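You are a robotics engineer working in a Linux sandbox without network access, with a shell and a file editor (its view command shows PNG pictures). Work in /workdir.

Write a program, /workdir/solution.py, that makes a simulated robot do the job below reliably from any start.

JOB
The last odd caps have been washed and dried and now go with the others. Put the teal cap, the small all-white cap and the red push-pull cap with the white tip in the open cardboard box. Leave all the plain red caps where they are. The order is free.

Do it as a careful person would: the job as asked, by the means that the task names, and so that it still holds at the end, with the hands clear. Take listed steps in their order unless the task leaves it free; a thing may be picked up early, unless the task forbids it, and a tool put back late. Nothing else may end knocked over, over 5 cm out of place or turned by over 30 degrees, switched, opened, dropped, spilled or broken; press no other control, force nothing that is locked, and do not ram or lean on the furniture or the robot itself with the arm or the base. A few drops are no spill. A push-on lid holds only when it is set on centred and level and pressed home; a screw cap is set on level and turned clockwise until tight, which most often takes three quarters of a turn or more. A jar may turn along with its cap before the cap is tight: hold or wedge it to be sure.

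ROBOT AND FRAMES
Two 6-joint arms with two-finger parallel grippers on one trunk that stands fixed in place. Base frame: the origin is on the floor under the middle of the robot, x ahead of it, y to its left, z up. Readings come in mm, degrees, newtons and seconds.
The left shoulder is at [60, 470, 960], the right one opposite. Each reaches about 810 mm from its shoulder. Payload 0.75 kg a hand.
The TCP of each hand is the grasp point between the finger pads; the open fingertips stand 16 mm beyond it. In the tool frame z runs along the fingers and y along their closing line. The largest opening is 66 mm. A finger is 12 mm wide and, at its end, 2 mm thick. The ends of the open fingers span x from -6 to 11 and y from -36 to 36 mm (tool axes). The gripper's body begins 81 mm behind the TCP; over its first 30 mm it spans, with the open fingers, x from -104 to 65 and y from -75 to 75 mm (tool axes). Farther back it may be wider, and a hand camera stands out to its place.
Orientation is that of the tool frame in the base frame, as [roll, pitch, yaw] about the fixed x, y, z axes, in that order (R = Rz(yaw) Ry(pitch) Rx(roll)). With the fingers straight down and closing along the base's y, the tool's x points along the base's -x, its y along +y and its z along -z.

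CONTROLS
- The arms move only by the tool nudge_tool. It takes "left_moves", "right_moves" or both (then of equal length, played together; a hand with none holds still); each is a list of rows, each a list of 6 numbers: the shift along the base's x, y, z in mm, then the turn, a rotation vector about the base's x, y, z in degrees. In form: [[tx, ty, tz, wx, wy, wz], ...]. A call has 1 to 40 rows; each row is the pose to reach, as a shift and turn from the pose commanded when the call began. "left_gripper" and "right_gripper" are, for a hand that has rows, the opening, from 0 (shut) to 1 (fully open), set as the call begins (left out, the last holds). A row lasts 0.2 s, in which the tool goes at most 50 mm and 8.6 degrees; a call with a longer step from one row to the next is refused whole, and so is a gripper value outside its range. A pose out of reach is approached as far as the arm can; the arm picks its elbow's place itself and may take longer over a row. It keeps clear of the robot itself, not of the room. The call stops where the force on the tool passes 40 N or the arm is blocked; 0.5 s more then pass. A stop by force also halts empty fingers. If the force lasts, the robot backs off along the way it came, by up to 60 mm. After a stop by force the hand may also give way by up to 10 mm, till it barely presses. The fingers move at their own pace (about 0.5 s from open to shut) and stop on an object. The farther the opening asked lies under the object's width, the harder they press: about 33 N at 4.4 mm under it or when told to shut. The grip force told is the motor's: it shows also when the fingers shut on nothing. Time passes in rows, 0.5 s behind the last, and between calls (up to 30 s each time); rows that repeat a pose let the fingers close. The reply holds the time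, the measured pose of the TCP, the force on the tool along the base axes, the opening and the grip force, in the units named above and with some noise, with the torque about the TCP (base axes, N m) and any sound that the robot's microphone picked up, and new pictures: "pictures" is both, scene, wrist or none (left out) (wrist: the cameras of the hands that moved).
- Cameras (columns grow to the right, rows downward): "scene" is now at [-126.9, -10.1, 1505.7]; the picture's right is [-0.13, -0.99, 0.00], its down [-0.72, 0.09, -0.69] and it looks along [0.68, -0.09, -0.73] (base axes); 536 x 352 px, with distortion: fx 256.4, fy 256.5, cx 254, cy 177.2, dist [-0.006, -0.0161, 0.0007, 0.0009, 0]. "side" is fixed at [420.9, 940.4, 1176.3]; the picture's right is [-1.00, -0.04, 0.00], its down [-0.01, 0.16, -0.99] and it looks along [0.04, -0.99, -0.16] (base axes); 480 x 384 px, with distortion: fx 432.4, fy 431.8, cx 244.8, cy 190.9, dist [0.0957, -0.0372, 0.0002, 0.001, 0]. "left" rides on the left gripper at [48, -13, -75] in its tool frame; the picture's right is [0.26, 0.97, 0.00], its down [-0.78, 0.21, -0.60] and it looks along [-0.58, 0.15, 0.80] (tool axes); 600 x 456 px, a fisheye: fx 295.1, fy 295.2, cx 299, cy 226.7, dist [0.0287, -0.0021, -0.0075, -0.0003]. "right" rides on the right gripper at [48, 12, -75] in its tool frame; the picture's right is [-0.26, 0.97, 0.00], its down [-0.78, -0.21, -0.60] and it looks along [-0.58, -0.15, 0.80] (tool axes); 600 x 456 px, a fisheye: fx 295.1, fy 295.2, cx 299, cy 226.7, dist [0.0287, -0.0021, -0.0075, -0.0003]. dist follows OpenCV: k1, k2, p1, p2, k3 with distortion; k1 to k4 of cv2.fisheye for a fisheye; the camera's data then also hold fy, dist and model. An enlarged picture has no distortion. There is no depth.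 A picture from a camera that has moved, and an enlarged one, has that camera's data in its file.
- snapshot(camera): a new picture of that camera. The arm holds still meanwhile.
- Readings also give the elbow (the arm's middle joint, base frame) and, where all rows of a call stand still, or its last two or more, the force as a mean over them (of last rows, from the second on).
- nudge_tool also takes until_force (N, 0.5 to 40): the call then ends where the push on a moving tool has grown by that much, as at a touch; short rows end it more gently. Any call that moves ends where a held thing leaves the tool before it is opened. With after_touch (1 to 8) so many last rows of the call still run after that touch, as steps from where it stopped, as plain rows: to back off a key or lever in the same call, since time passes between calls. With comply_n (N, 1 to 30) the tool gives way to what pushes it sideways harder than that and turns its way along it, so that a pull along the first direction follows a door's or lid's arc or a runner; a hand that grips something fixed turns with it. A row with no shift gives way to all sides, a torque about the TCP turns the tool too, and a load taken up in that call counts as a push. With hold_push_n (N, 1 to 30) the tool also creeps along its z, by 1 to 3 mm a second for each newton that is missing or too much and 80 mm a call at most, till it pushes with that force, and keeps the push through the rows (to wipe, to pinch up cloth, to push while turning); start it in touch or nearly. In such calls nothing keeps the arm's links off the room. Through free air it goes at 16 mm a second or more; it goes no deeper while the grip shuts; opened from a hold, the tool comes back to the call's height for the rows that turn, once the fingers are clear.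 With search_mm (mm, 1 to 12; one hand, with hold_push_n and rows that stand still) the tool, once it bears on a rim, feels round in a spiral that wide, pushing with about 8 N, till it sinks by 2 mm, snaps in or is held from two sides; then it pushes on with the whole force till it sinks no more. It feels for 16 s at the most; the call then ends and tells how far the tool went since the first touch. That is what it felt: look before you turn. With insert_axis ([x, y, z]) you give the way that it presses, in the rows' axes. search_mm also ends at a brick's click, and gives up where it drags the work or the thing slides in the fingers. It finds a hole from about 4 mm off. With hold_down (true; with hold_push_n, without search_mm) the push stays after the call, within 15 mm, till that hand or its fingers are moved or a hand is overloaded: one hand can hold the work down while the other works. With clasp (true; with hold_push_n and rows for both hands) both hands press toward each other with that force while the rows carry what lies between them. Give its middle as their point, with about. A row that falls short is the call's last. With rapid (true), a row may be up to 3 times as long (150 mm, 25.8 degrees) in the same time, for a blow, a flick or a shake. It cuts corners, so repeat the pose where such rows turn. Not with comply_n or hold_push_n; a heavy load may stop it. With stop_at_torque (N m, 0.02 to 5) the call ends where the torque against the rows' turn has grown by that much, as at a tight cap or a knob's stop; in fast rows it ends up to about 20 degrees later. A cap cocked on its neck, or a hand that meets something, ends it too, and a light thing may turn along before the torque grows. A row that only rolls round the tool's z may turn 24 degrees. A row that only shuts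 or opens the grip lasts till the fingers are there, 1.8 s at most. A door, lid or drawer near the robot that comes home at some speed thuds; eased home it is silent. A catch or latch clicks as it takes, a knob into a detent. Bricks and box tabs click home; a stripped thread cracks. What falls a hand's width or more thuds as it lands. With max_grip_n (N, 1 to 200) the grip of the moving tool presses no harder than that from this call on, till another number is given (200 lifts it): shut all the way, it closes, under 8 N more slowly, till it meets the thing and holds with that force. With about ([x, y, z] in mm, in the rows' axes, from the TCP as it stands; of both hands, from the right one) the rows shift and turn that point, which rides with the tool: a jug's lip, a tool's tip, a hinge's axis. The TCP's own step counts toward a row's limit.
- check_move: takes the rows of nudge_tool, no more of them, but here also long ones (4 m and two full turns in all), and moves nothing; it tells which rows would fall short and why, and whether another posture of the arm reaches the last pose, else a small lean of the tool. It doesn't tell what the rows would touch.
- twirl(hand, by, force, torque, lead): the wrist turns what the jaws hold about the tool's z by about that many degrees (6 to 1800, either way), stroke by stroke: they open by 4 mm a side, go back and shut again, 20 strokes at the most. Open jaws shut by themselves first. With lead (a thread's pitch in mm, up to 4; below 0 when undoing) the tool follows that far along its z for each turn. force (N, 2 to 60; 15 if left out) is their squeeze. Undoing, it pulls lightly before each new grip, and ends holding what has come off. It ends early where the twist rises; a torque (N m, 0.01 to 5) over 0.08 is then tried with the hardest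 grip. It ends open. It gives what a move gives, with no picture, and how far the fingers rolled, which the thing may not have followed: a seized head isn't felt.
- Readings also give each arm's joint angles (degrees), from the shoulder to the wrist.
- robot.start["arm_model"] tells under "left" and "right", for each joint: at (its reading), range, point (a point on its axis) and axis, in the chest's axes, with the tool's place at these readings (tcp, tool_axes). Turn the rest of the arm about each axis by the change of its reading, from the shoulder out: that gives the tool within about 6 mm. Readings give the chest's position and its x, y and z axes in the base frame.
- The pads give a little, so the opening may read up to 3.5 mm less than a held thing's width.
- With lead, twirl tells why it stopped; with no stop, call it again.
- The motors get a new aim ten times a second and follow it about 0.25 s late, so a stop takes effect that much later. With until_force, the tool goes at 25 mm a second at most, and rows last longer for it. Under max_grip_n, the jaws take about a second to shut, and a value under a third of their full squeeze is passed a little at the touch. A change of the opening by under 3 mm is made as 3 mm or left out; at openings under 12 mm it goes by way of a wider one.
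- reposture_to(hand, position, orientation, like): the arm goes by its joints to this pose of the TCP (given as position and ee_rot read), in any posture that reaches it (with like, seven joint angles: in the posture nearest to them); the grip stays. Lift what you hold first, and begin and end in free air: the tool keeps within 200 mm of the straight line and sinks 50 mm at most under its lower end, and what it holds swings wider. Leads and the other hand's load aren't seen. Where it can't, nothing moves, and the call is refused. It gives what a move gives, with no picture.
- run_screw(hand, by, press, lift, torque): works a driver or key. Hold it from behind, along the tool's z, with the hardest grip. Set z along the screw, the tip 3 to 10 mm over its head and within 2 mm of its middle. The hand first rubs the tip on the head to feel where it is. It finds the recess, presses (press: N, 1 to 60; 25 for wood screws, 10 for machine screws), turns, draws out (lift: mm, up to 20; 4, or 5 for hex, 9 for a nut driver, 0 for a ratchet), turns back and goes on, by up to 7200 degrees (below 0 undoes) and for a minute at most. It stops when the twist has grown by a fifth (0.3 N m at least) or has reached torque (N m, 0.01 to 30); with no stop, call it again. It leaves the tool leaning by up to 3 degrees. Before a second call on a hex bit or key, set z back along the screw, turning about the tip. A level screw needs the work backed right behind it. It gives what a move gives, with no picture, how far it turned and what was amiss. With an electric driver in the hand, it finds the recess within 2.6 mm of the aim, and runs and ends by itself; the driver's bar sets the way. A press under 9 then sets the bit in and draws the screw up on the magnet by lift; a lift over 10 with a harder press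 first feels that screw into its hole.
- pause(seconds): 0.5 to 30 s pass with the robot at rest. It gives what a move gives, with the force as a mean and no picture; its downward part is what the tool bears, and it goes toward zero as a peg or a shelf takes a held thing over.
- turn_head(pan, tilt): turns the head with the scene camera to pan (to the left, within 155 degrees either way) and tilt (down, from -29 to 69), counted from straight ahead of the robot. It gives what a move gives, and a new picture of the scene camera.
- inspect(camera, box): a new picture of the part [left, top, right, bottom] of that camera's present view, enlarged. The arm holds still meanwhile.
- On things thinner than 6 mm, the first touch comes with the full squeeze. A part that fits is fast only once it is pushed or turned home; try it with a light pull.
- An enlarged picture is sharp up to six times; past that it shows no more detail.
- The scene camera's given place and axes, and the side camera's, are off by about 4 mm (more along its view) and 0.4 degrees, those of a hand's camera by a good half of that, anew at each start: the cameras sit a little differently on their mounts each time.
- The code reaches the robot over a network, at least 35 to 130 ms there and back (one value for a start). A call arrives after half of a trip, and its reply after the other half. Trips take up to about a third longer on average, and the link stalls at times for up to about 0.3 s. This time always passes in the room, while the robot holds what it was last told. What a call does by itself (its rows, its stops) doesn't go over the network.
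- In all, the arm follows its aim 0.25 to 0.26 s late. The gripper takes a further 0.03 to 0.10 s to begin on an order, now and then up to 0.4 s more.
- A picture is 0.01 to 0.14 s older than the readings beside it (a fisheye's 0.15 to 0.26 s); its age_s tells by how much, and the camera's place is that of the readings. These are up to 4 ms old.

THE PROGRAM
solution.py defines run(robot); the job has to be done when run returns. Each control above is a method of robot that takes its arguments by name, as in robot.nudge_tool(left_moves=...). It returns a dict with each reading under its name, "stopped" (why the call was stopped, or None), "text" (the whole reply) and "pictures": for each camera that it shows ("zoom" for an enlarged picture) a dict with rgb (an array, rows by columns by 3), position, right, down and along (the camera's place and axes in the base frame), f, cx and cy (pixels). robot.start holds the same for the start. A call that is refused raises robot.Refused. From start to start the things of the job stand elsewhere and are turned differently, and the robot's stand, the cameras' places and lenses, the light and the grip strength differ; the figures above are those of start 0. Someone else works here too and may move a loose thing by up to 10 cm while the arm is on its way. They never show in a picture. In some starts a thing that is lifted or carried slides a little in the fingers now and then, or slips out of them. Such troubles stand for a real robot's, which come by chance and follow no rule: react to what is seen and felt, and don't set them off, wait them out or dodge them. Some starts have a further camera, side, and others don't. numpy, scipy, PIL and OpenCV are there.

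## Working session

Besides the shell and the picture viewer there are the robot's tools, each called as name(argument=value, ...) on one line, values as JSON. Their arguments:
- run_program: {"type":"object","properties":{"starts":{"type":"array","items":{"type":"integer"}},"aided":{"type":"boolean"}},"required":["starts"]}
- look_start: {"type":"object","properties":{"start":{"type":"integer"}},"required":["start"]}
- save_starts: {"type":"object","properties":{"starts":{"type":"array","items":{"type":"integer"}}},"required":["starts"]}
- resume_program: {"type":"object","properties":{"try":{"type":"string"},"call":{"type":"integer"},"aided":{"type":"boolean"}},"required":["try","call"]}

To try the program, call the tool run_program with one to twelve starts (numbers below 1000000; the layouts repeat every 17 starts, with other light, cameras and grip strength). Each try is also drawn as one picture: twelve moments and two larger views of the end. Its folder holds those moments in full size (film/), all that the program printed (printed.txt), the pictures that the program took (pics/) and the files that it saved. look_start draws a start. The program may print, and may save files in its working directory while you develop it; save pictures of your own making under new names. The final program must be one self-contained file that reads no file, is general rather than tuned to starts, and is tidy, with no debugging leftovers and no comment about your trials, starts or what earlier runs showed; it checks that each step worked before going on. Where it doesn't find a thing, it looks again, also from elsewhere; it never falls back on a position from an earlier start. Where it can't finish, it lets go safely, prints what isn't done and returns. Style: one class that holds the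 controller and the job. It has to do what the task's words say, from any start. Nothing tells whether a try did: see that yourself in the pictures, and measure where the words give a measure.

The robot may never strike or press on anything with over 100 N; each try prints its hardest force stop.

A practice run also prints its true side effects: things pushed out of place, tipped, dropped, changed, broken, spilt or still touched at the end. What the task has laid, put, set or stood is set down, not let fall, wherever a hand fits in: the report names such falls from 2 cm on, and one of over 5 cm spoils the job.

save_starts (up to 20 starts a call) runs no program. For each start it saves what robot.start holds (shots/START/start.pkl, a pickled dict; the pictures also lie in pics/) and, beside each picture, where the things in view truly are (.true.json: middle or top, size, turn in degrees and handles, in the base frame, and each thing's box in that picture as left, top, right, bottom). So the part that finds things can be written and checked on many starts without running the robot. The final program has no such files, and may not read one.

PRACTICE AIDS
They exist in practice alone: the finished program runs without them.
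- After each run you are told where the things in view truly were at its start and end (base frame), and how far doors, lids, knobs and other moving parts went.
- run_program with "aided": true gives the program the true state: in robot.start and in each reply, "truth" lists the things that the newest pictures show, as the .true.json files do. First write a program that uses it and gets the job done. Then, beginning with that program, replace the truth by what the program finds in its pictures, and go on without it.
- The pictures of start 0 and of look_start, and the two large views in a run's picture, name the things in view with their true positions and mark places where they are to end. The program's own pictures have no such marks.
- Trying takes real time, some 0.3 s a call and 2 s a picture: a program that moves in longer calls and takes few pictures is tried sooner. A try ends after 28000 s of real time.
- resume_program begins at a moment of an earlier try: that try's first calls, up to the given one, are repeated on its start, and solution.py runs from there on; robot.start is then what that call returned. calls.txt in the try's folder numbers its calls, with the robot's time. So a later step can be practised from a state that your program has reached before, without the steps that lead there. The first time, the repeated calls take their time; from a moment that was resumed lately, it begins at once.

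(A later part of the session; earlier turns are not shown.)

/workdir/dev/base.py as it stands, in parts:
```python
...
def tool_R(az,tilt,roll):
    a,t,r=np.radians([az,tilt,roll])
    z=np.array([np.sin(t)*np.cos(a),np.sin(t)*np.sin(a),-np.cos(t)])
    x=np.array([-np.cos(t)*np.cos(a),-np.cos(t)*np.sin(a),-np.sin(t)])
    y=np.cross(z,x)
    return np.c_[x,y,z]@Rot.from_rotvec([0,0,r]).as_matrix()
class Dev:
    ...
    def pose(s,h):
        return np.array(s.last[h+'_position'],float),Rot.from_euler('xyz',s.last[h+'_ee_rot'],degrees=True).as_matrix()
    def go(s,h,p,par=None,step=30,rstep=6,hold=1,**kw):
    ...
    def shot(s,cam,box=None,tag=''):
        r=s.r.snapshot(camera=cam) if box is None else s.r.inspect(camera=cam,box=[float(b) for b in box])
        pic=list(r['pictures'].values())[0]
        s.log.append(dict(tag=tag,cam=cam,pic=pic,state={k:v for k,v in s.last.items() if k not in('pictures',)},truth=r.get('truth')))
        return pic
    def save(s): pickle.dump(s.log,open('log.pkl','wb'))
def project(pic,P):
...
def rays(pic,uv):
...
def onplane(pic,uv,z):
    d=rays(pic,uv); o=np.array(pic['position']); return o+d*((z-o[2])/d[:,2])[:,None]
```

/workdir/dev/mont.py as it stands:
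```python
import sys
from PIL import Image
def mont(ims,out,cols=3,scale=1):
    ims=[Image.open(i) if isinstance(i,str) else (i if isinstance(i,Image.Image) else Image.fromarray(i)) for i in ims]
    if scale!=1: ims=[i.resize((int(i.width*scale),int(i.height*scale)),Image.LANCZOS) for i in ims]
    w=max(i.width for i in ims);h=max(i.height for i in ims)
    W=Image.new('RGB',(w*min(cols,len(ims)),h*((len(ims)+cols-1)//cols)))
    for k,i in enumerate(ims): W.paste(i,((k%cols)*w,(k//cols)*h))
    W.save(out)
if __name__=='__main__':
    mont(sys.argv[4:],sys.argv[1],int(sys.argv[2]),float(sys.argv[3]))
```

```bash
cd /workdir && python3 dev/mont.py pics/a.png 3 0.85 $(ls runs/004_start0/pics/*.png | grep -v 000_)
python3 - <<'E'
import sys; sys.path.insert(0,'dev')
from base import *
L=pickle.load(open('runs/003_start0/log.pkl','rb'))
def ony(pic,uv,y):
    d=rays(pic,uv); o=np.array(pic['position']); return o+d*((y-o[1])/d[:,1])[:,None]
p=L[0]['pic']; print(L[0]['state']['left_position'])
for n,uv,y in [('d405 far',(134,380),421),('d405 low',(170,443),421),('d405 top',(265,311),421),('d405 in',(297,373),421),('cam out',(665,450),387),('cam low',(643,483),387),('wrist',(452,98),430),('fingerL',(412,580),450),('fingerR',(586,595),450),('body l',(372,460),400),('plate r',(575,425),400)]:
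    print(n,ony(p,np.array([uv])/2,y))
p=L[1]['pic']; print(L[1]['state']['left_position'])
for n,uv,y in [('tipL',(391,752),405),('tipR',(585,742),405),('railL',(252,508),420),('railR',(702,485),420),('railLt',(250,437),420),('fL',(302,565),420),('fR',(662,570),420),('cam',(520,528),450)]:
    print(n,ony(p,np.array([uv])/2,y))
d=pickle.load(open('shots/0/start.pkl','rb')); sc=d['pictures']['scene']; sd=d['pictures']['side']
for z in (800,820,833,840,850,880):
    print(z,onplane(sc,[[8,293],[450,240]],z).ravel(),onplane(sd,[[331,219],[333,232]],z).ravel())
print(onplane(sc,[[164,236],[536,195],[300,222]],720))
E
```

```text
[415.0, 400.8, 1019.0]
d405 far [[ 533.6  421.  1132.1]]
d405 low [[ 522.2  421.  1111.4]]
d405 top [[ 490.3  421.  1154.5]]
d405 in [[ 480.1  421.  1134.5]]
cam out [[ 356.7  387.  1105.6]]
cam low [[ 364.   387.  1094.1]]
wrist [[ 430.   430.  1220.6]]
fingerL [[ 441.5  450.  1072.4]]
fingerR [[ 387.3  450.  1068.1]]
body l [[ 457.2  400.  1103.3]]
plate r [[ 388.6  400.  1115.6]]
[417.5, 400.1, 1018.7]
tipL [[ 450.6  405.  1001.9]]
tipR [[ 383.7  405.  1006.4]]
railL [[ 495.6  420.  1089.8]]
railR [[ 348.3  420.  1098.5]]
railLt [[ 495.9  420.  1113.4]]
fL [[ 479.3  420.  1070.7]]
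fR [[ 360.5  420.  1070.1]]
cam [[ 408.   450.  1089.1]]
800 [ 188.7  623.4  800.   190.9 -661.5  800. ] [ 155.3 -750.2  800.   179.7 -542.8  800. ]
820 [ 179.8  605.5  820.   181.9 -643.1  820. ] [ 169.4 -660.3  820.   192.6 -464.   820. ]
833 [ 174.   593.8  833.   176.  -631.1  833. ] [ 178.6 -601.9  833.   200.9 -412.7  833. ]
840 [ 170.8  587.5  840.   172.9 -624.6  840. ] [ 183.5 -570.5  840.   205.4 -385.1  840. ]
850 [ 166.4  578.5  850.   168.4 -615.4  850. ] [ 190.6 -525.5  850.   211.8 -345.7  850. ]
880 [ 152.9  551.6  880.   154.9 -587.7  880. ] [ 211.8 -390.8  880.   231.  -227.5  880. ]
[[  368.1   241.5   720. ]
 [  363.7 -1230.1   720. ]
 [  364.8  -240.1   720. ]]
```

View /workdir/pics/a.png

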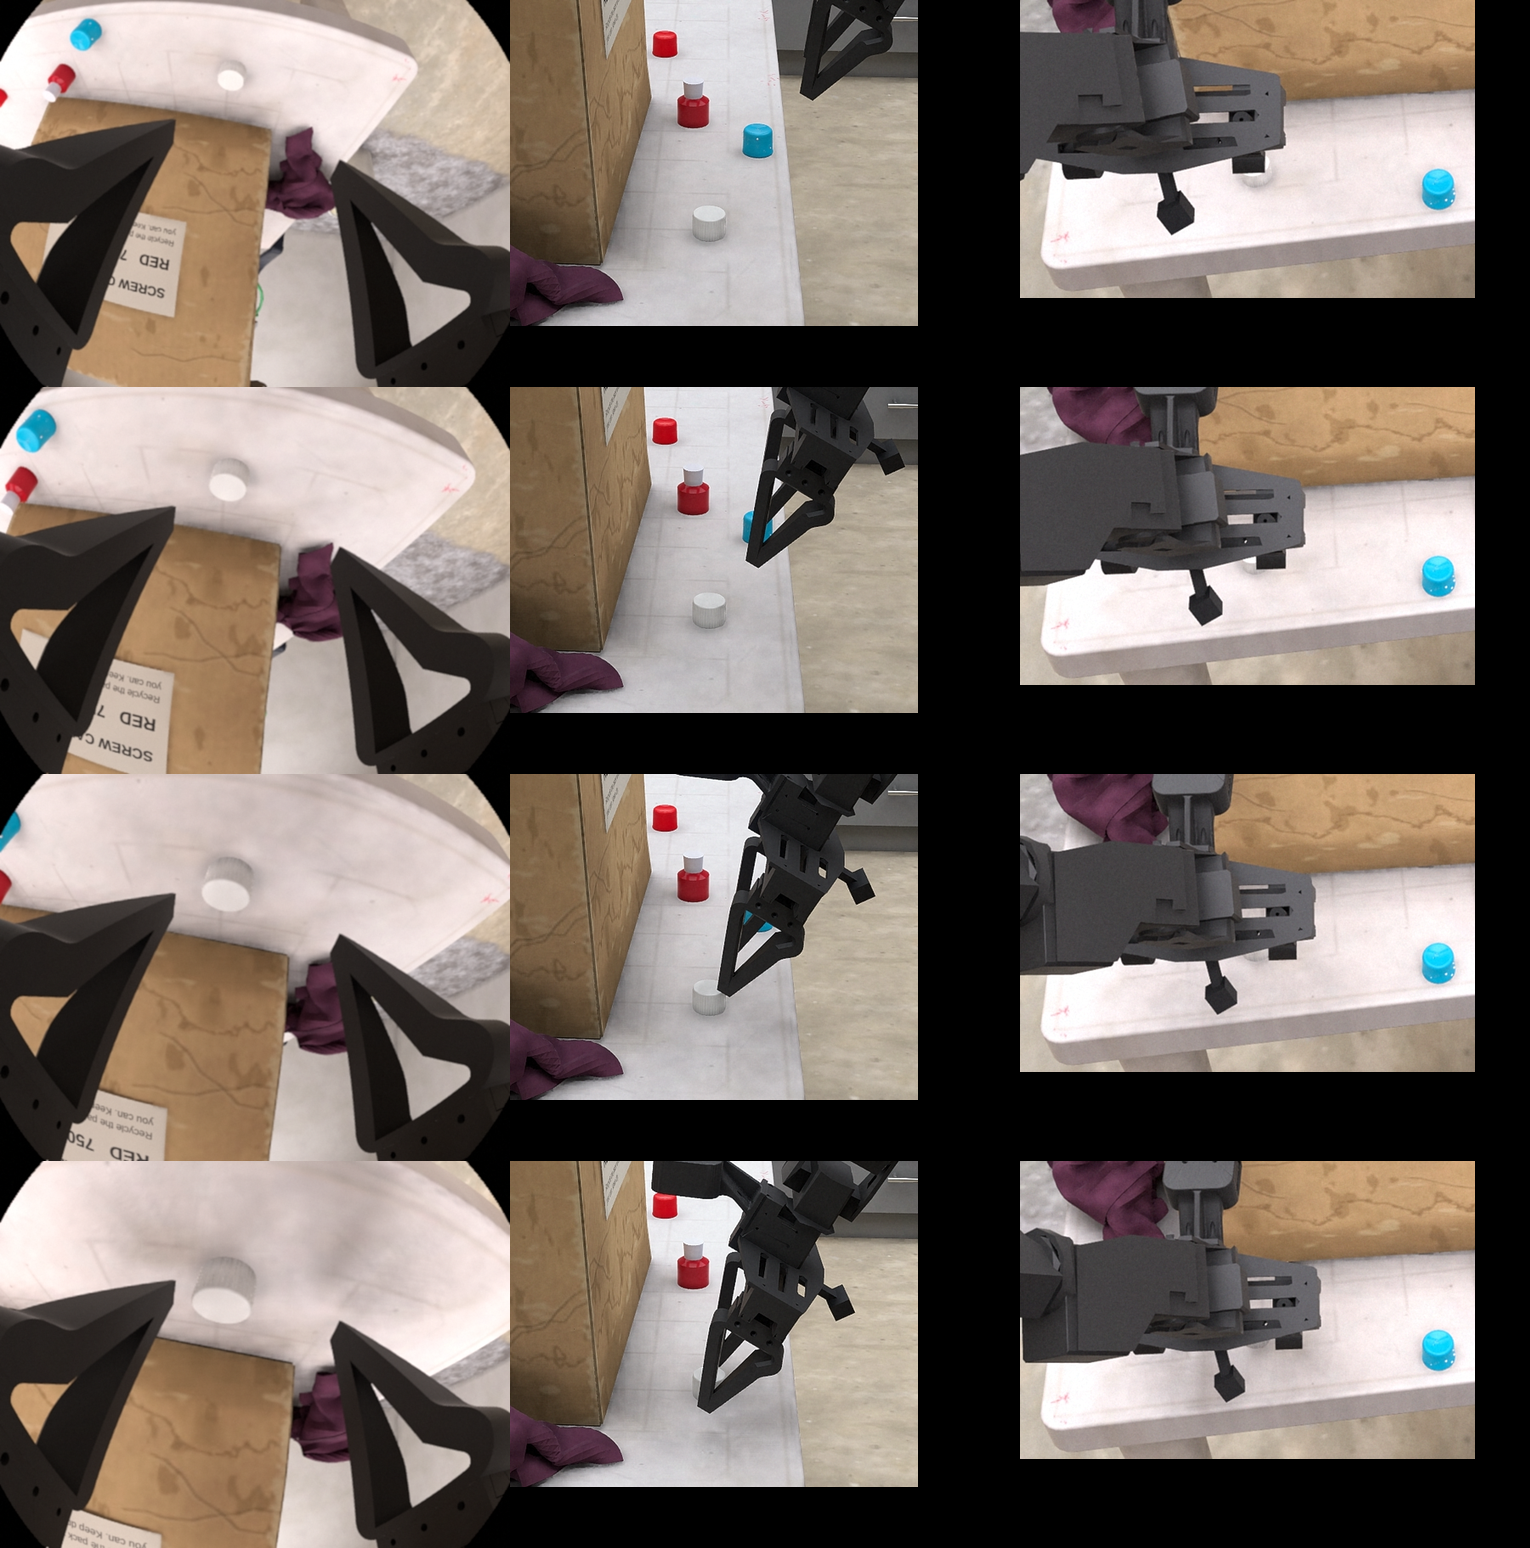

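```bash
cd /workdir && cat > dev/e3.py <<'E'
def run(robot):
    d=Dev(robot); side=robot.start['pictures']['side']; sc=robot.start['pictures']['scene']
    def zoom(cam,P,half,tag):
        u,v=project(robot.start['pictures'][cam],P)[0]; d.shot(cam,[u-half,v-half*.7,u+half,v+half*.7],tag)
    T={t['name']:t for t in robot.start['truth']}
    B=np.array(T['cardboard box']['centre'])
    h='left'
    for name,par in (('brown bottle cap',[-10,30,0]),('washed bottle cap',[-25,35,0])):
        c=np.array(T[name]['centre'])
        z=tool_R(*par)[:,2]
        d.go(h,[330,250,1100],par,left_gripper=0.8)
        g=np.array([c[0],c[1],738.])-7*z*[1,1,0]
        d.go(h,g-150*z,par,hold=2)
        d.go(h,g-40*z,par,hold=2)
        off=d.cmd[h][0]-d.pose(h)[0]
        d.go(h,g+off,par,step=10,hold=2); d.shot(h,tag='app'); zoom('side',c+[0,0,20],40,'app')
        d.go(h,g+off,par,hold=5,left_gripper=0); d.shot(h,tag='grip')
        d.go(h,g-150*z,par)
        d.go(h,[330,200,1100],par)
        d.go(h,[450,200,1120],[-35,45,0])
        d.go(h,[B[0],B[1]+75,1080],[-35,45,0],hold=2);
        d.go(h,[B[0],B[1]+75,1050],[-35,45,0],hold=2); d.shot(h,tag='over'); d.shot('side')
        r=d.go(h,[B[0],B[1]+75,1050],[-35,45,0],hold=5,left_gripper=0.8); print(r['text']); d.shot(h,tag='rel')
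        d.go(h,[450,200,1120],[-35,45,0])
    d.go('left',[300,470,1160],[0,0,0])
    d.go('right',[400,-300,1160],[40,20,0])
    d.go('right',[450,-200,1160],[40,45,160])
    d.go('right',[570,-30,1100],[40,50,160],hold=2); d.shot('right',tag='in');d.shot('right',[190,120,400,340],'inz')
    d.save()
E
cat dev/base.py dev/e3.py > solution.py
```

```text
(no output)
```

run_program(starts=[0], aided=true)

```text
start 0: the program ran to its end; ended at 68 s after 42 calls; force stops 1, the hardest at 40 N; side effects: none; picture: runs/005_start0/film.png
truly, at the start (base frame, mm): brown bottle cap middle [430.0, 90.0, 728.0], turned -180.0 degrees; cardboard box middle [601.0, 5.0, 867.0], turned 180.0 degrees; washed bottle cap middle [392.0, -48.0, 730.0], turned -135.0 degrees; push-pull cap middle [447.0, -105.0, 739.0], turned -162.0 degrees
truly, at the end (base frame, mm): brown bottle cap middle [602.0, 82.0, 732.0], turned 130.0 degrees; cardboard box middle [601.0, 5.0, 867.0], turned -180.0 degrees; washed bottle cap middle [422.0, 46.0, 730.0], turned -121.0 degrees; push-pull cap middle [447.0, -105.0, 739.0], turned -162.0 degrees; marked box flap middle [524.0, 19.0, 955.0], turned to -0.0 degrees (shut 75.0, open 170.0); back box flap middle [614.0, -105.0, 962.0], turned to -0.0 degrees (shut 75.0, open 170.0); outer box flap middle [726.0, -8.0, 958.0], turned to -0.0 degrees (shut 250.0, open 0.0); front box flap middle [616.0, 140.0, 962.0], turned to -0.0 degrees (shut 75.0, open 170.0); green bucket handle middle [799.0, 97.0, 875.0], turned to -0.0 degrees (shut 0.0, open 256.0); washed bottle cap middle [830.0, 54.0, 879.0], turned 168.0 degrees; boxed bottle cap middle [564.0, -41.0, 734.0], turned -49.0 degrees; boxed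 bottle cap middle [569.0, -11.0, 734.0], turned 173.0 degrees; boxed bottle cap middle [590.0, -42.0, 734.0], turned -86.0 degrees; boxed bottle cap middle [595.0, -15.0, 734.0], turned 136.0 degrees; boxed bottle cap middle [538.0, -37.0, 734.0], turned -12.0 degrees; boxed bottle cap middle [566.0, -68.0, 734.0], turned 89.0 degrees
truly, parts that move: front box flap turns from 75 (shut) to 170 (open) degrees: -0 at the start, -0 to -0 on the way, -0 at the end; back box flap turns from 75 (shut) to 170 (open) degrees: -0 at the start, -0 to -0 on the way, -0 at the end; outer box flap turns from 250 (shut) to 0 (open) degrees: -0 at the start, -0 to -0 on the way, -0 at the end; green bucket handle turns from 0 (shut) to 256 (open) degrees: -0 at the start, -0 to -0 on the way, -0 at the end; marked box flap turns from 75 (shut) to 170 (open) degrees: -0 at the start, -0 to -0 on the way, -0 at the end
 0.] err [ 3.8 -9.4 -3.2] [ 0.6  0.4 -0.2] q [53.5, -13.4, 0.0, 104.2, -18.3, 59.6, 33.3] F [0.4, -3.3, -9.2] gap 10.1 0.1 {}
left cmd [ 450.  200. 1120.] [-35.  45.   0.] err [ 0.1 -3.1  6.9] [-0.8  0.4 -0.2] q [34.5, -4.7, 0.0, 93.9, 1.5, 45.8, -0.9] F [-11.7, 7.2, -5.3] gap 10.1 0.0 {}
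left cmd [ 601.   80. 1080.] [-35.  45.   0.] err [ 2.1 -4.8  5.4] [-0.9  0.2 -0.2] q [36.0, 40.2, 0.0, 35.2, 0.0, 59.2, 1.1] F [-24.8, 20.6, -12.7] gap 10.1 0.0 {}
left cmd [ 601.   80. 1050.] [-35.  45.   0.] err [  5.8  -8.  -18.7] [ 0.4  1.9 -0.2] q [36.1, 40.7, 0.0, 43.9, 0.0, 52.2, 1.2] F [26.8, -20.2, 7.2] gap 10.1 0.0 {}
left cmd [ 601.   80. 1050.] [-35.  45.   0.] err [  5.3  -7.8 -18.2] [ 0.4  1.9 -0.2] q [36.1, 40.6, 0.0, 43.9, 0.0, 52.3, 1.2] F [5.7, -4.1, -4.0] gap 53.3 0.1 {}
time: 49.2
left_position: [606.3, 72.2, 1031.8]
left_ee_rot: [-178.9, 43.2, 145.6]
left_ft_force: [5.7, -4.1, -4.0]
left_mean force: [9.37, -6.65, -2.15]
left_wrist_torque: [-0.21, -0.3, 0.01]
left_finger_gap: 53.3
left_grip_force: 0.1
left_joint angles: [36.1, 40.6, 0.0, 43.9, 0.0, 52.3, 1.2]
left_elbow: [254.0, 327.9, 1149.2]
right_position: [299.9, -469.9, 1158.1]
right_ee_rot: [-179.9, -0.6, 179.9]
right_ft_force: [0.2, -0.9, 0.0]
right_mean force: [-0.29, -0.13, -0.04]
right_wrist_torque: [0.01, 0.01, -0.01]
right_finger_gap: 66.0
right_grip_force: 0.1
right_joint angles: [0.1, -19.2, 0.0, 90.8, -0.1, 109.1, 0.1]
right_elbow: [17.0, -470.0, 1263.1]
left joints allow a turn about the tool's z of: [170.0, -170.0]
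chest position: [-0.2, 0.1, 960.1]
chest axes: [[1.0, 0.0, 0.0], [0.0, 1.0, 0.0], [0.0, 0.0, 1.0]]
head pan, tilt: [-7.2, 46.8]
stops so far: 1, the hardest at 40 N
left cmd [ 450.  200. 1120.] [-35.  45.   0.] err [  8.1 -10.9  -1.9] [-0.2  0.9 -0.1] q [34.9, -2.3, 0.0, 92.5, 0.9, 45.5, -0.4] F [13.7, -10.0, 4.4] gap 53.3 0.1 {}
left cmd [ 300.  470. 1160.] [0. 0. 0.] err [ 7.3 -5.9  6.2] [-0.8  0.4  0.4] q [0.8, -17.5, 0.0, 87.7, 0.8, 110.3, 1.5] F [0.4, -1.4, -8.5] gap 53.3 0.0 {}
right cmd [ 400. -300. 1160.] [40. 20.  0.] err [-3.7 -1.9 -2.9] [-0.1  0.7 -0.2] q [23.6, -6.8, 0.0, 81.2, 5.7, 87.1, -15.6] F [-12.7, -6.3, -10.6] gap 66.0 0.0 {}
right cmd [ 450. -200. 1160.] [ 40.  45. 160.] err [-0.6 -2.   2.3] [-0.6  0.4  0.1] q [32.3, -4.3, 0.0, 86.4, 6.5, 54.1, 150.4] F [2.0, -0.3, 8.4] gap 66.0 0.1 {}
right cmd [ 570.  -30. 1100.] [ 40.  50. 160.] err [-0.7 -2.4 -8.6] [-1.2  1.1 -0.2] q [41.0, 37.1, 0.0, 41.2, -1.2, 53.3, 161.3] F [-22.8, -20.4, -12.8] gap 66.0 0.1 {}
```

```bash
cd /workdir && grep -v -E '^(left_|right_|chest|head)' runs/005_start0/printed.txt | cut -c1-220 | head -40;  python3 dev/mont.py pics/a.png 4 0.75 $(ls runs/005_start0/pics/*.png | grep -v 000_)
```

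```text
left cmd [ 330.  250. 1100.] [-10.  30.   0.] err [-1.9  0.9  3.2] [-0.1 -0.3  0.1] q [50.1, -18.1, 0.0, 105.8, -20.3, 69.6, 43.6] F [0.7, -0.6, 7.2] gap 53.0 0.0 {}
left cmd [352.7 103.6 867.9] [-10.  30.   0.] err [-3.9  5.2 -2.7] [ 0.7 -0.   0.1] q [61.2, 19.8, 0.0, 107.9, -38.2, 39.7, 78.3] F [-5.8, 10.5, 4.8] gap 53.0 0.1 {}
left cmd [406.9  94.1 772.6] [-10.  30.   0.] err [-5.   3.4 -3. ] [ 0.8 -0.  -0.2] q [55.7, 37.2, 0.0, 100.1, -46.9, 29.8, 84.1] F [-7.3, 10.6, 6.5] gap 53.0 0.1 {}
left cmd [431.5  87.2 741. ] [-10.  30.   0.] err [-5.2  4.4 -2.5] [ 0.5  0.  -0. ] q [53.5, 43.9, 0.0, 94.2, -47.9, 28.1, 83.6] F [-10.7, 10.7, 10.0] gap 52.8 0.1 {}
left cmd [431.5  87.2 741. ] [-10.  30.   0.] err [-3.9  3.3 -2.3] [ 0.5 -0.1 -0.2] q [53.5, 44.0, 0.0, 93.9, -47.8, 28.0, 83.3] F [-8.2, 11.2, 6.1] gap 22.1 33.2 {}
left cmd [352.7 103.6 867.9] [-10.  30.   0.] err [ -0.9   3.7 -16.2] [1.5 0.4 0.2] q [60.9, 22.1, 0.0, 107.0, -38.5, 39.1, 78.5] F [7.9, -12.4, -8.8] gap 22.1 32.7 {}
left cmd [ 330.  200. 1100.] [-10.  30.   0.] err [  1.   -3.5 -12.7] [ 1.7  0.7 -0. ] q [56.2, -8.5, 0.0, 99.1, -22.7, 70.9, 49.7] F [0.4, -1.3, -8.9] gap 22.1 32.9 {}
left cmd [ 450.  200. 1120.] [-35.  45.   0.] err [-3.  -0.7 -4.1] [ 0.5  0.6 -0.1] q [34.9, -5.1, 0.0, 96.0, 0.2, 44.9, -0.4] F [-12.3, 6.5, -5.5] gap 22.1 32.5 {}
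left cmd [ 601.   80. 1080.] [-35.  45.   0.] err [-0.5  1.  -6.2] [ 0.4  0.4 -0.2] q [35.9, 38.0, 0.0, 41.0, -0.6, 56.6, 0.7] F [-23.7, 19.1, -12.0] gap 22.1 32.5 {}
left cmd [ 601.   80. 1050.] [-35.  45.   0.] err [  1.2  -0.3 -25.6] [ 1.3  1.8 -0.2] q [35.9, 38.3, 0.0, 49.2, -0.7, 49.7, 0.9] F [20.1, -13.4, 6.2] gap 22.1 33.0 {}
left cmd [ 601.   80. 1050.] [-35.  45.   0.] err [  1.2  -0.2 -27. ] [ 1.3  1.8 -0.2] q [35.9, 38.3, 0.0, 49.6, -0.7, 49.4, 0.9] F [20.1, -13.6, 5.1] gap 53.0 0.0 {}
time: 24.2
left joints allow a turn about the tool's z of: [170.0, -170.0]
heard: thud
left cmd [ 450.  200. 1120.] [-35.  45.   0.] err [  3.7  -3.6 -13.7] [ 0.6  1.  -0.2] q [34.6, -3.4, 0.0, 95.8, 0.7, 43.9, -0.9] F [13.9, -10.7, 3.2] gap 53.0 0.1 {}
left cmd [ 330.  250. 1100.] [-25.  35.   0.] err [ 1.3 -3.9 -5.9] [ 0.4  0.5 -0.2] q [46.2, -21.7, 0.0, 112.0, -14.0, 58.0, 25.0] F [10.3, -8.0, 4.6] gap 53.0 0.2 {}
left cmd [310.4  -9.9 860.9] [-25.  35.   0.] err [-2.5  5.9 -2.6] [ 0.6 -0.1  0.1] q [71.4, 30.1, 0.0, 93.8, -42.0, 38.9, 75.7] F [-4.3, 15.2, 3.3] gap 53.0 0.0 {}
left cmd [367.6 -36.6 770.8] [-25.  35.   0.] err [-4.8  6.2 -3.1] [ 0.5 -0.   0.2] q [66.3, 47.5, 0.0, 81.1, -45.2, 32.6, 76.2] F [-6.5, 14.4, 6.7] gap 53.0 0.0 {}
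left cmd [393.1 -52.5 741.1] [-25.  35.   0.] err [-4.9  2.5 -2. ] [ 0.1 -0.2 -0.3] q [64.6, 55.5, 0.0, 71.0, -42.8, 32.6, 71.7] F [-9.8, 17.4, 9.8] gap 53.0 0.3 {}
STOP stopped in row 1 (left hand): the force on the tool passed its limit at 40 N (the readings are from after the stop); the commanded pose is now the measured one
left cmd [393.1 -52.5 741.1] [-25.  35.   0.] err [ 0.1  6.9 -2.2] [ 0.8 -0.3  0.3] q [64.1, 55.5, 0.0, 70.9, -42.8, 33.1, 71.3] F [4.3, -9.5, -0.2] gap 10.1 0.2 {}
left cmd [310.4  -9.9 860.9] [-25.  35.   0.] err [ 1.8 -2.2 -8.8] [ 0.8 -0.2 -0. ] q [71.2, 32.2, 0.0, 91.3, -41.6, 39.1, 74.8] F [6.5, -17.4, -7.8] gap 10.1 0.1 {}
left cmd [ 330.  200. 1100.] [-25.  35.   0.] err [ 3.8 -9.4 -3.2] [ 0.6  0.4 -0.2] q [53.5, -13.4, 0.0, 104.2, -18.3, 59.6, 33.3] F [0.4, -3.3, -9.2] gap 10.1 0.1 {}
left cmd [ 450.  200. 1120.] [-35.  45.   0.] err [ 0.1 -3.1  6.9] [-0.8  0.4 -0.2] q [34.5, -4.7, 0.0, 93.9, 1.5, 45.8, -0.9] F [-11.7, 7.2, -5.3] gap 10.1 0.0 {}
left cmd [ 601.   80. 1080.] [-35.  45.   0.] err [ 2.1 -4.8  5.4] [-0.9  0.2 -0.2] q [36.0, 40.2, 0.0, 35.2, 0.0, 59.2, 1.1] F [-24.8, 20.6, -12.7] gap 10.1 0.0 {}
left cmd [ 601.   80. 1050.] [-35.  45.   0.] err [  5.8  -8.  -18.7] [ 0.4  1.9 -0.2] q [36.1, 40.7, 0.0, 43.9, 0.0, 52.2, 1.2] F [26.8, -20.2, 7.2] gap 10.1 0.0 {}
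left cmd [ 601.   80. 1050.] [-35.  45.   0.] err [  5.3  -7.8 -18.2] [ 0.4  1.9 -0.2] q [36.1, 40.6, 0.0, 43.9, 0.0, 52.3, 1.2] F [5.7, -4.1, -4.0] gap 53.3 0.1 {}
time: 49.2
left joints allow a turn about the tool's z of: [170.0, -170.0]
stops so far: 1, the hardest at 40 N
left cmd [ 450.  200. 1120.] [-35.  45.   0.] err [  8.1 -10.9  -1.9] [-0.2  0.9 -0.1] q [34.9, -2.3, 0.0, 92.5, 0.9, 45.5, -0.4] F [13.7, -10.0, 4.4] gap 53.3 0.1 {}
left cmd [ 300.  470. 1160.] [0. 0. 0.] err [ 7.3 -5.9  6.2] [-0.8  0.4  0.4] q [0.8, -17.5, 0.0, 87.7, 0.8, 110.3, 1.5] F [0.4, -1.4, -8.5] gap 53.3 0.0 {}
right cmd [ 400. -300. 1160.] [40. 20.  0.] err [-3.7 -1.9 -2.9] [-0.1  0.7 -0.2] q [23.6, -6.8, 0.0, 81.2, 5.7, 87.1, -15.6] F [-12.7, -6.3, -10.6] gap 66.0 0.0 {}
right cmd [ 450. -200. 1160.] [ 40.  45. 160.] err [-0.6 -2.   2.3] [-0.6  0.4  0.1] q [32.3, -4.3, 0.0, 86.4, 6.5, 54.1, 150.4] F [2.0, -0.3, 8.4] gap 66.0 0.1 {}
right cmd [ 570.  -30. 1100.] [ 40.  50. 160.] err [-0.7 -2.4 -8.6] [-1.2  1.1 -0.2] q [41.0, 37.1, 0.0, 41.2, -1.2, 53.3, 161.3] F [-22.8, -20.4, -12.8] gap 66.0 0.1 {}
```

View /workdir/pics/a.png

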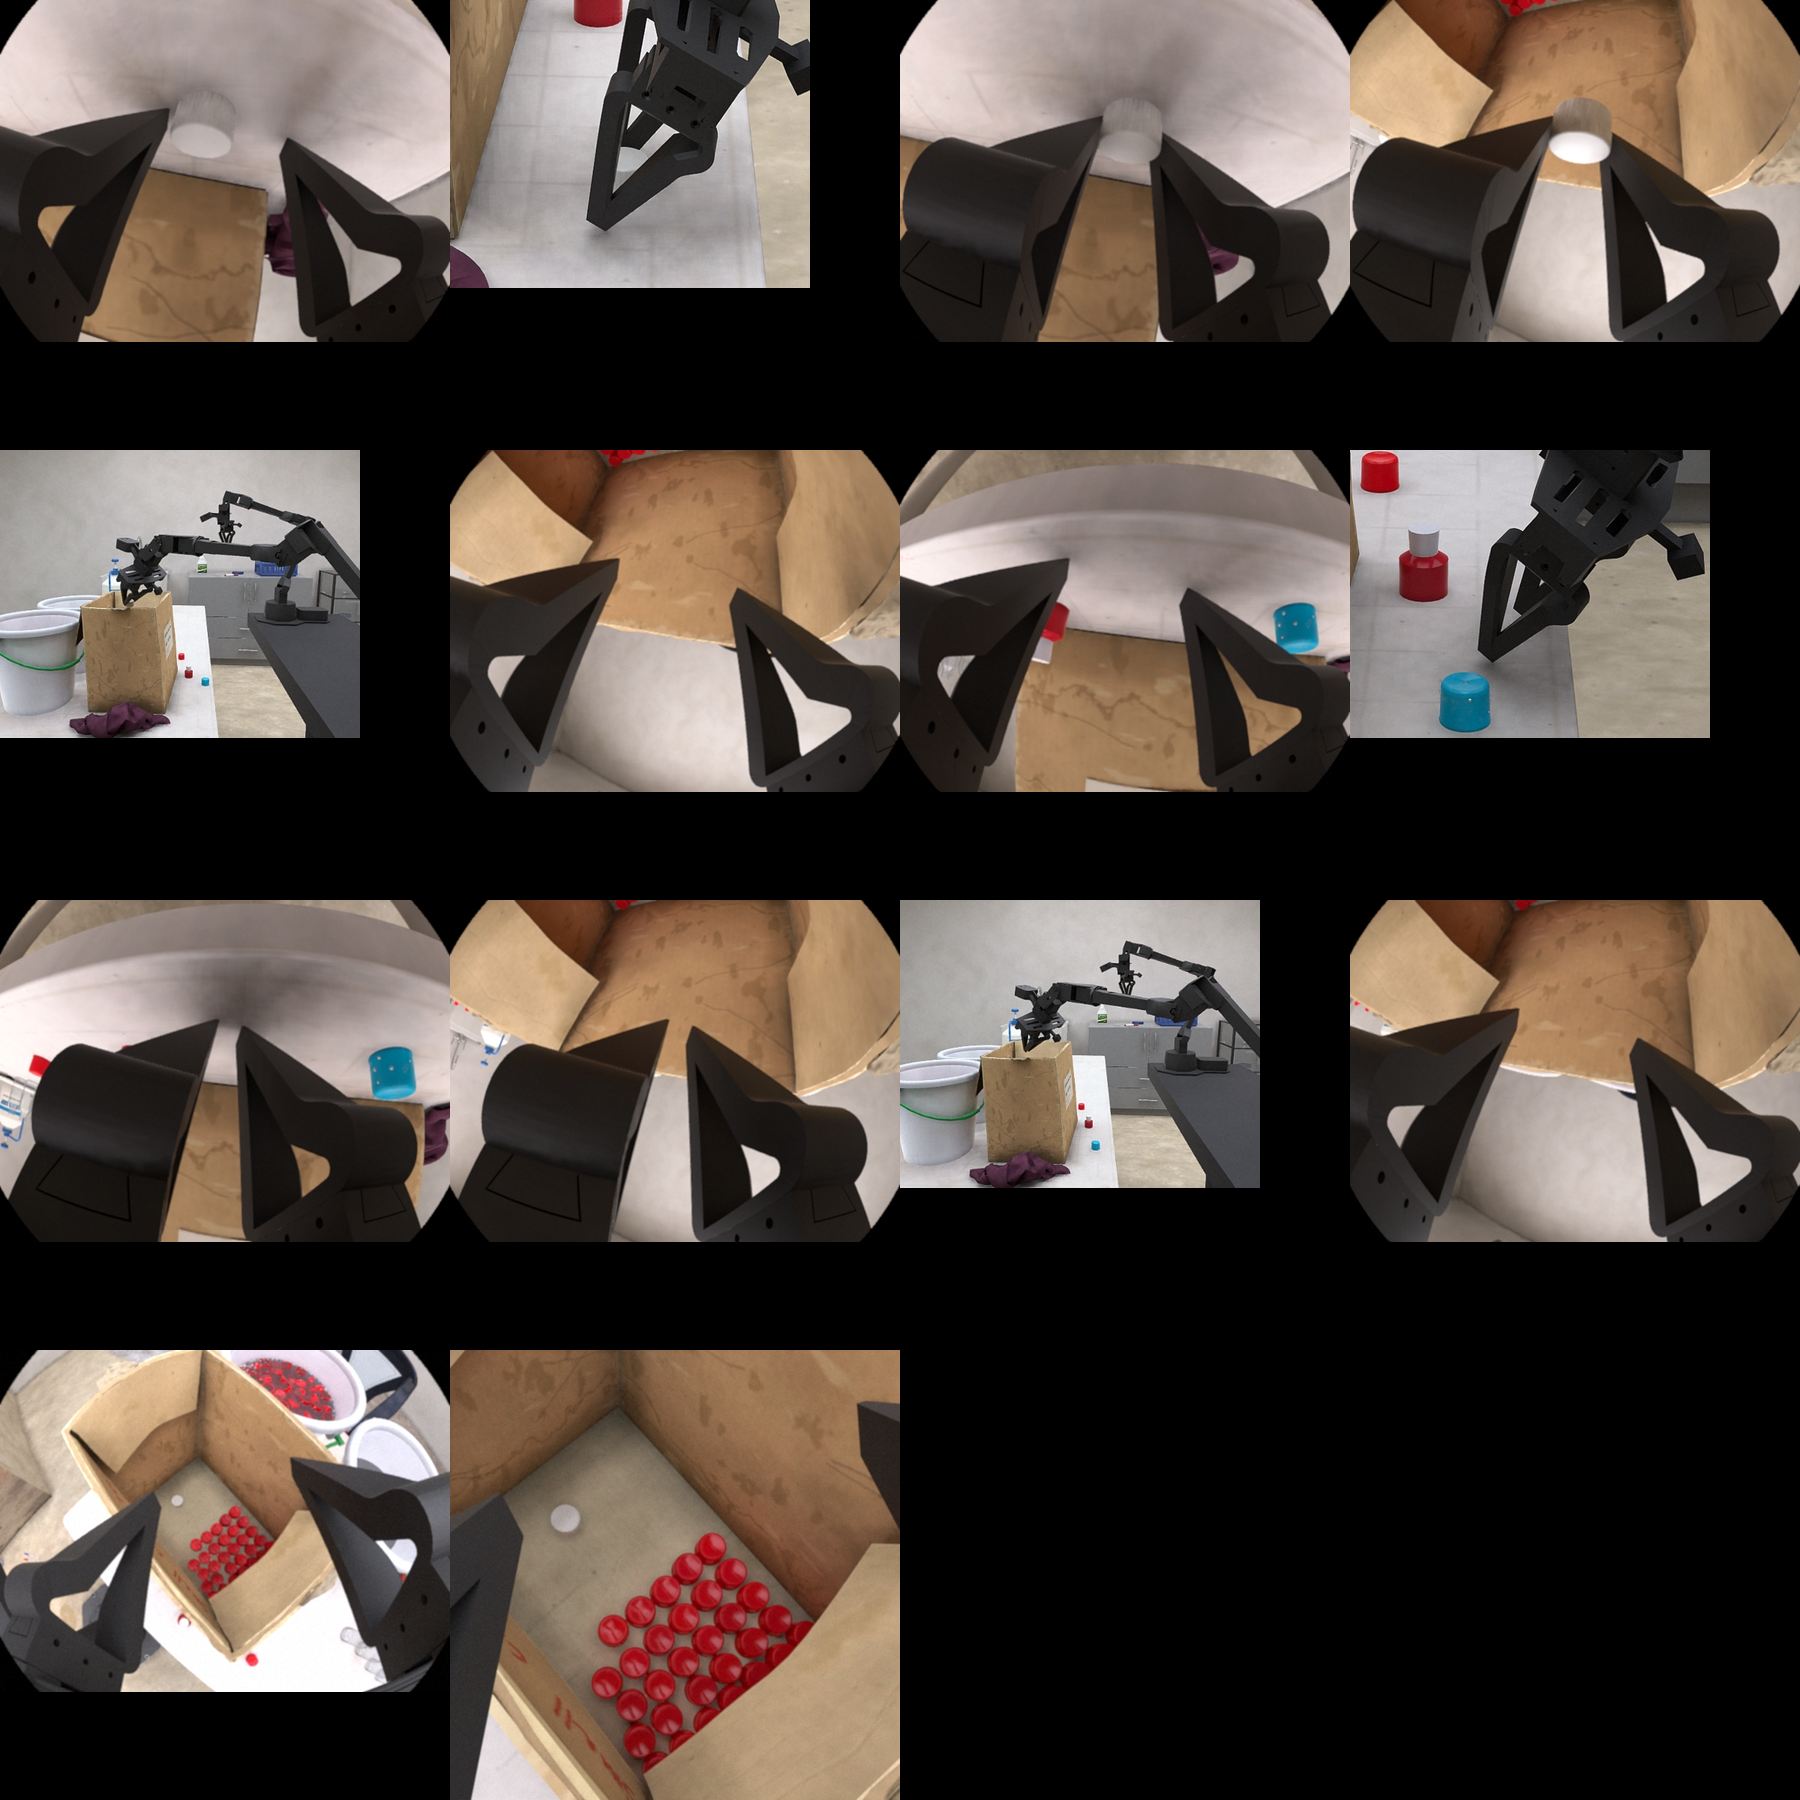

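```bash
cd /workdir && cat >> dev/base.py <<'E'
T0=np.array([[0,0,1.],[0,1,0],[-1,0,0]])
L1,L2,L3=305.8,300.,199.7
SH={'left':np.array([60,470,960.]),'right':np.array([60,-470,960.])}
def ik(h,p,R):
    d=p-L3*R[:,2]-SH[h]; psi=np.arctan2(d[1],d[0]); r=np.hypot(d[0],d[1]); D=np.hypot(r,d[2])
    al=np.arctan2(d[2],r)+np.arccos(np.clip((L1**2+D*D-L2**2)/(2*L1*D),-1,1)); be=np.arctan2(d[2]-L1*np.sin(al),r-L1*np.cos(al))
    F=Rot.from_euler('ZY',[psi,-be]).as_matrix()
    return np.r_[np.degrees([psi,np.pi/2-al,al-be]),Rot.from_matrix(F.T@R@T0.T).as_euler('XYX',degrees=True)]
def fk(h,q):
    psi,sh,el=np.radians(q[:3]); al=np.pi/2-sh; be=al-el
    r=L1*np.cos(al)+L2*np.cos(be); z=L1*np.sin(al)+L2*np.sin(be)
    R=Rot.from_euler('ZY',[psi,-be]).as_matrix()@Rot.from_euler('XYX',q[3:],degrees=True).as_matrix()@T0
    return SH[h]+[r*np.cos(psi),r*np.sin(psi),z]+L3*R[:,2],R
E
cat > dev/e4.py <<'E'
def run(robot):
    np.set_printoptions(precision=2,suppress=True,linewidth=170)
    d=Dev(robot)
    sc=robot.start['pictures']['scene']
    T={t['name']:t for t in robot.start['truth']}
    B=np.array(T['cardboard box']['centre'])
    d.go('left',[300,470,1160],[0,0,0]); d.go('right',[300,-470,1160],[0,0,0])
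    for cam in ('scene','side'):
        if cam in robot.start['pictures']:
            uv=project(robot.start['pictures'][cam],[B+[a*125,b*170,c*155] for a in(-1,1) for b in (-1,1) for c in (-1,1)])
            d.shot(cam,np.r_[uv.min(0),np.minimum(uv.max(0),[480,384] if cam=='side' else [536,352])],'box')
    h='right'; par=[25,30,0]
    d.go(h,[350,-250,1100],par); d.go(h,[400,-130,830],par)
    def qgo(dq,n=2,hold=1):
        p0,R0=d.cmd[h]; q0=ik(h,p0,R0); m0=ik(h,*d.pose(h))
        ps=[fk(h,q0+dq*min(k,n)/n) for k in range(1,n+1+hold)]
        rows=[list(map(float,np.r_[q-p0,Rot.from_matrix(R@R0.T).as_rotvec(degrees=True)])) for q,R in ps]
        d.last=robot.nudge_tool(**{h+'_moves':rows}); d.cmd[h]=ps[-1]
        m=ik(h,*d.pose(h))
        print('dq',dq,'moved',m-m0,'lag',q0+dq-m,d.last['stopped'] or '')
    print(ik(h,*d.pose(h)),d.last[h+'_joint angles'])
    one=np.array([1,-1,-1,1,1,1.])
    for a in (3,1,.5,.5,0,-.5,-.5,-.5,-.5,-.5,-.5,-1,-1,0,.5,.5,.5,.5,.5,.5,1,-3,3):
        qgo(one*a)
    d.save()
E
cat dev/base.py dev/e4.py > solution.py
```

```text
(no output)
```

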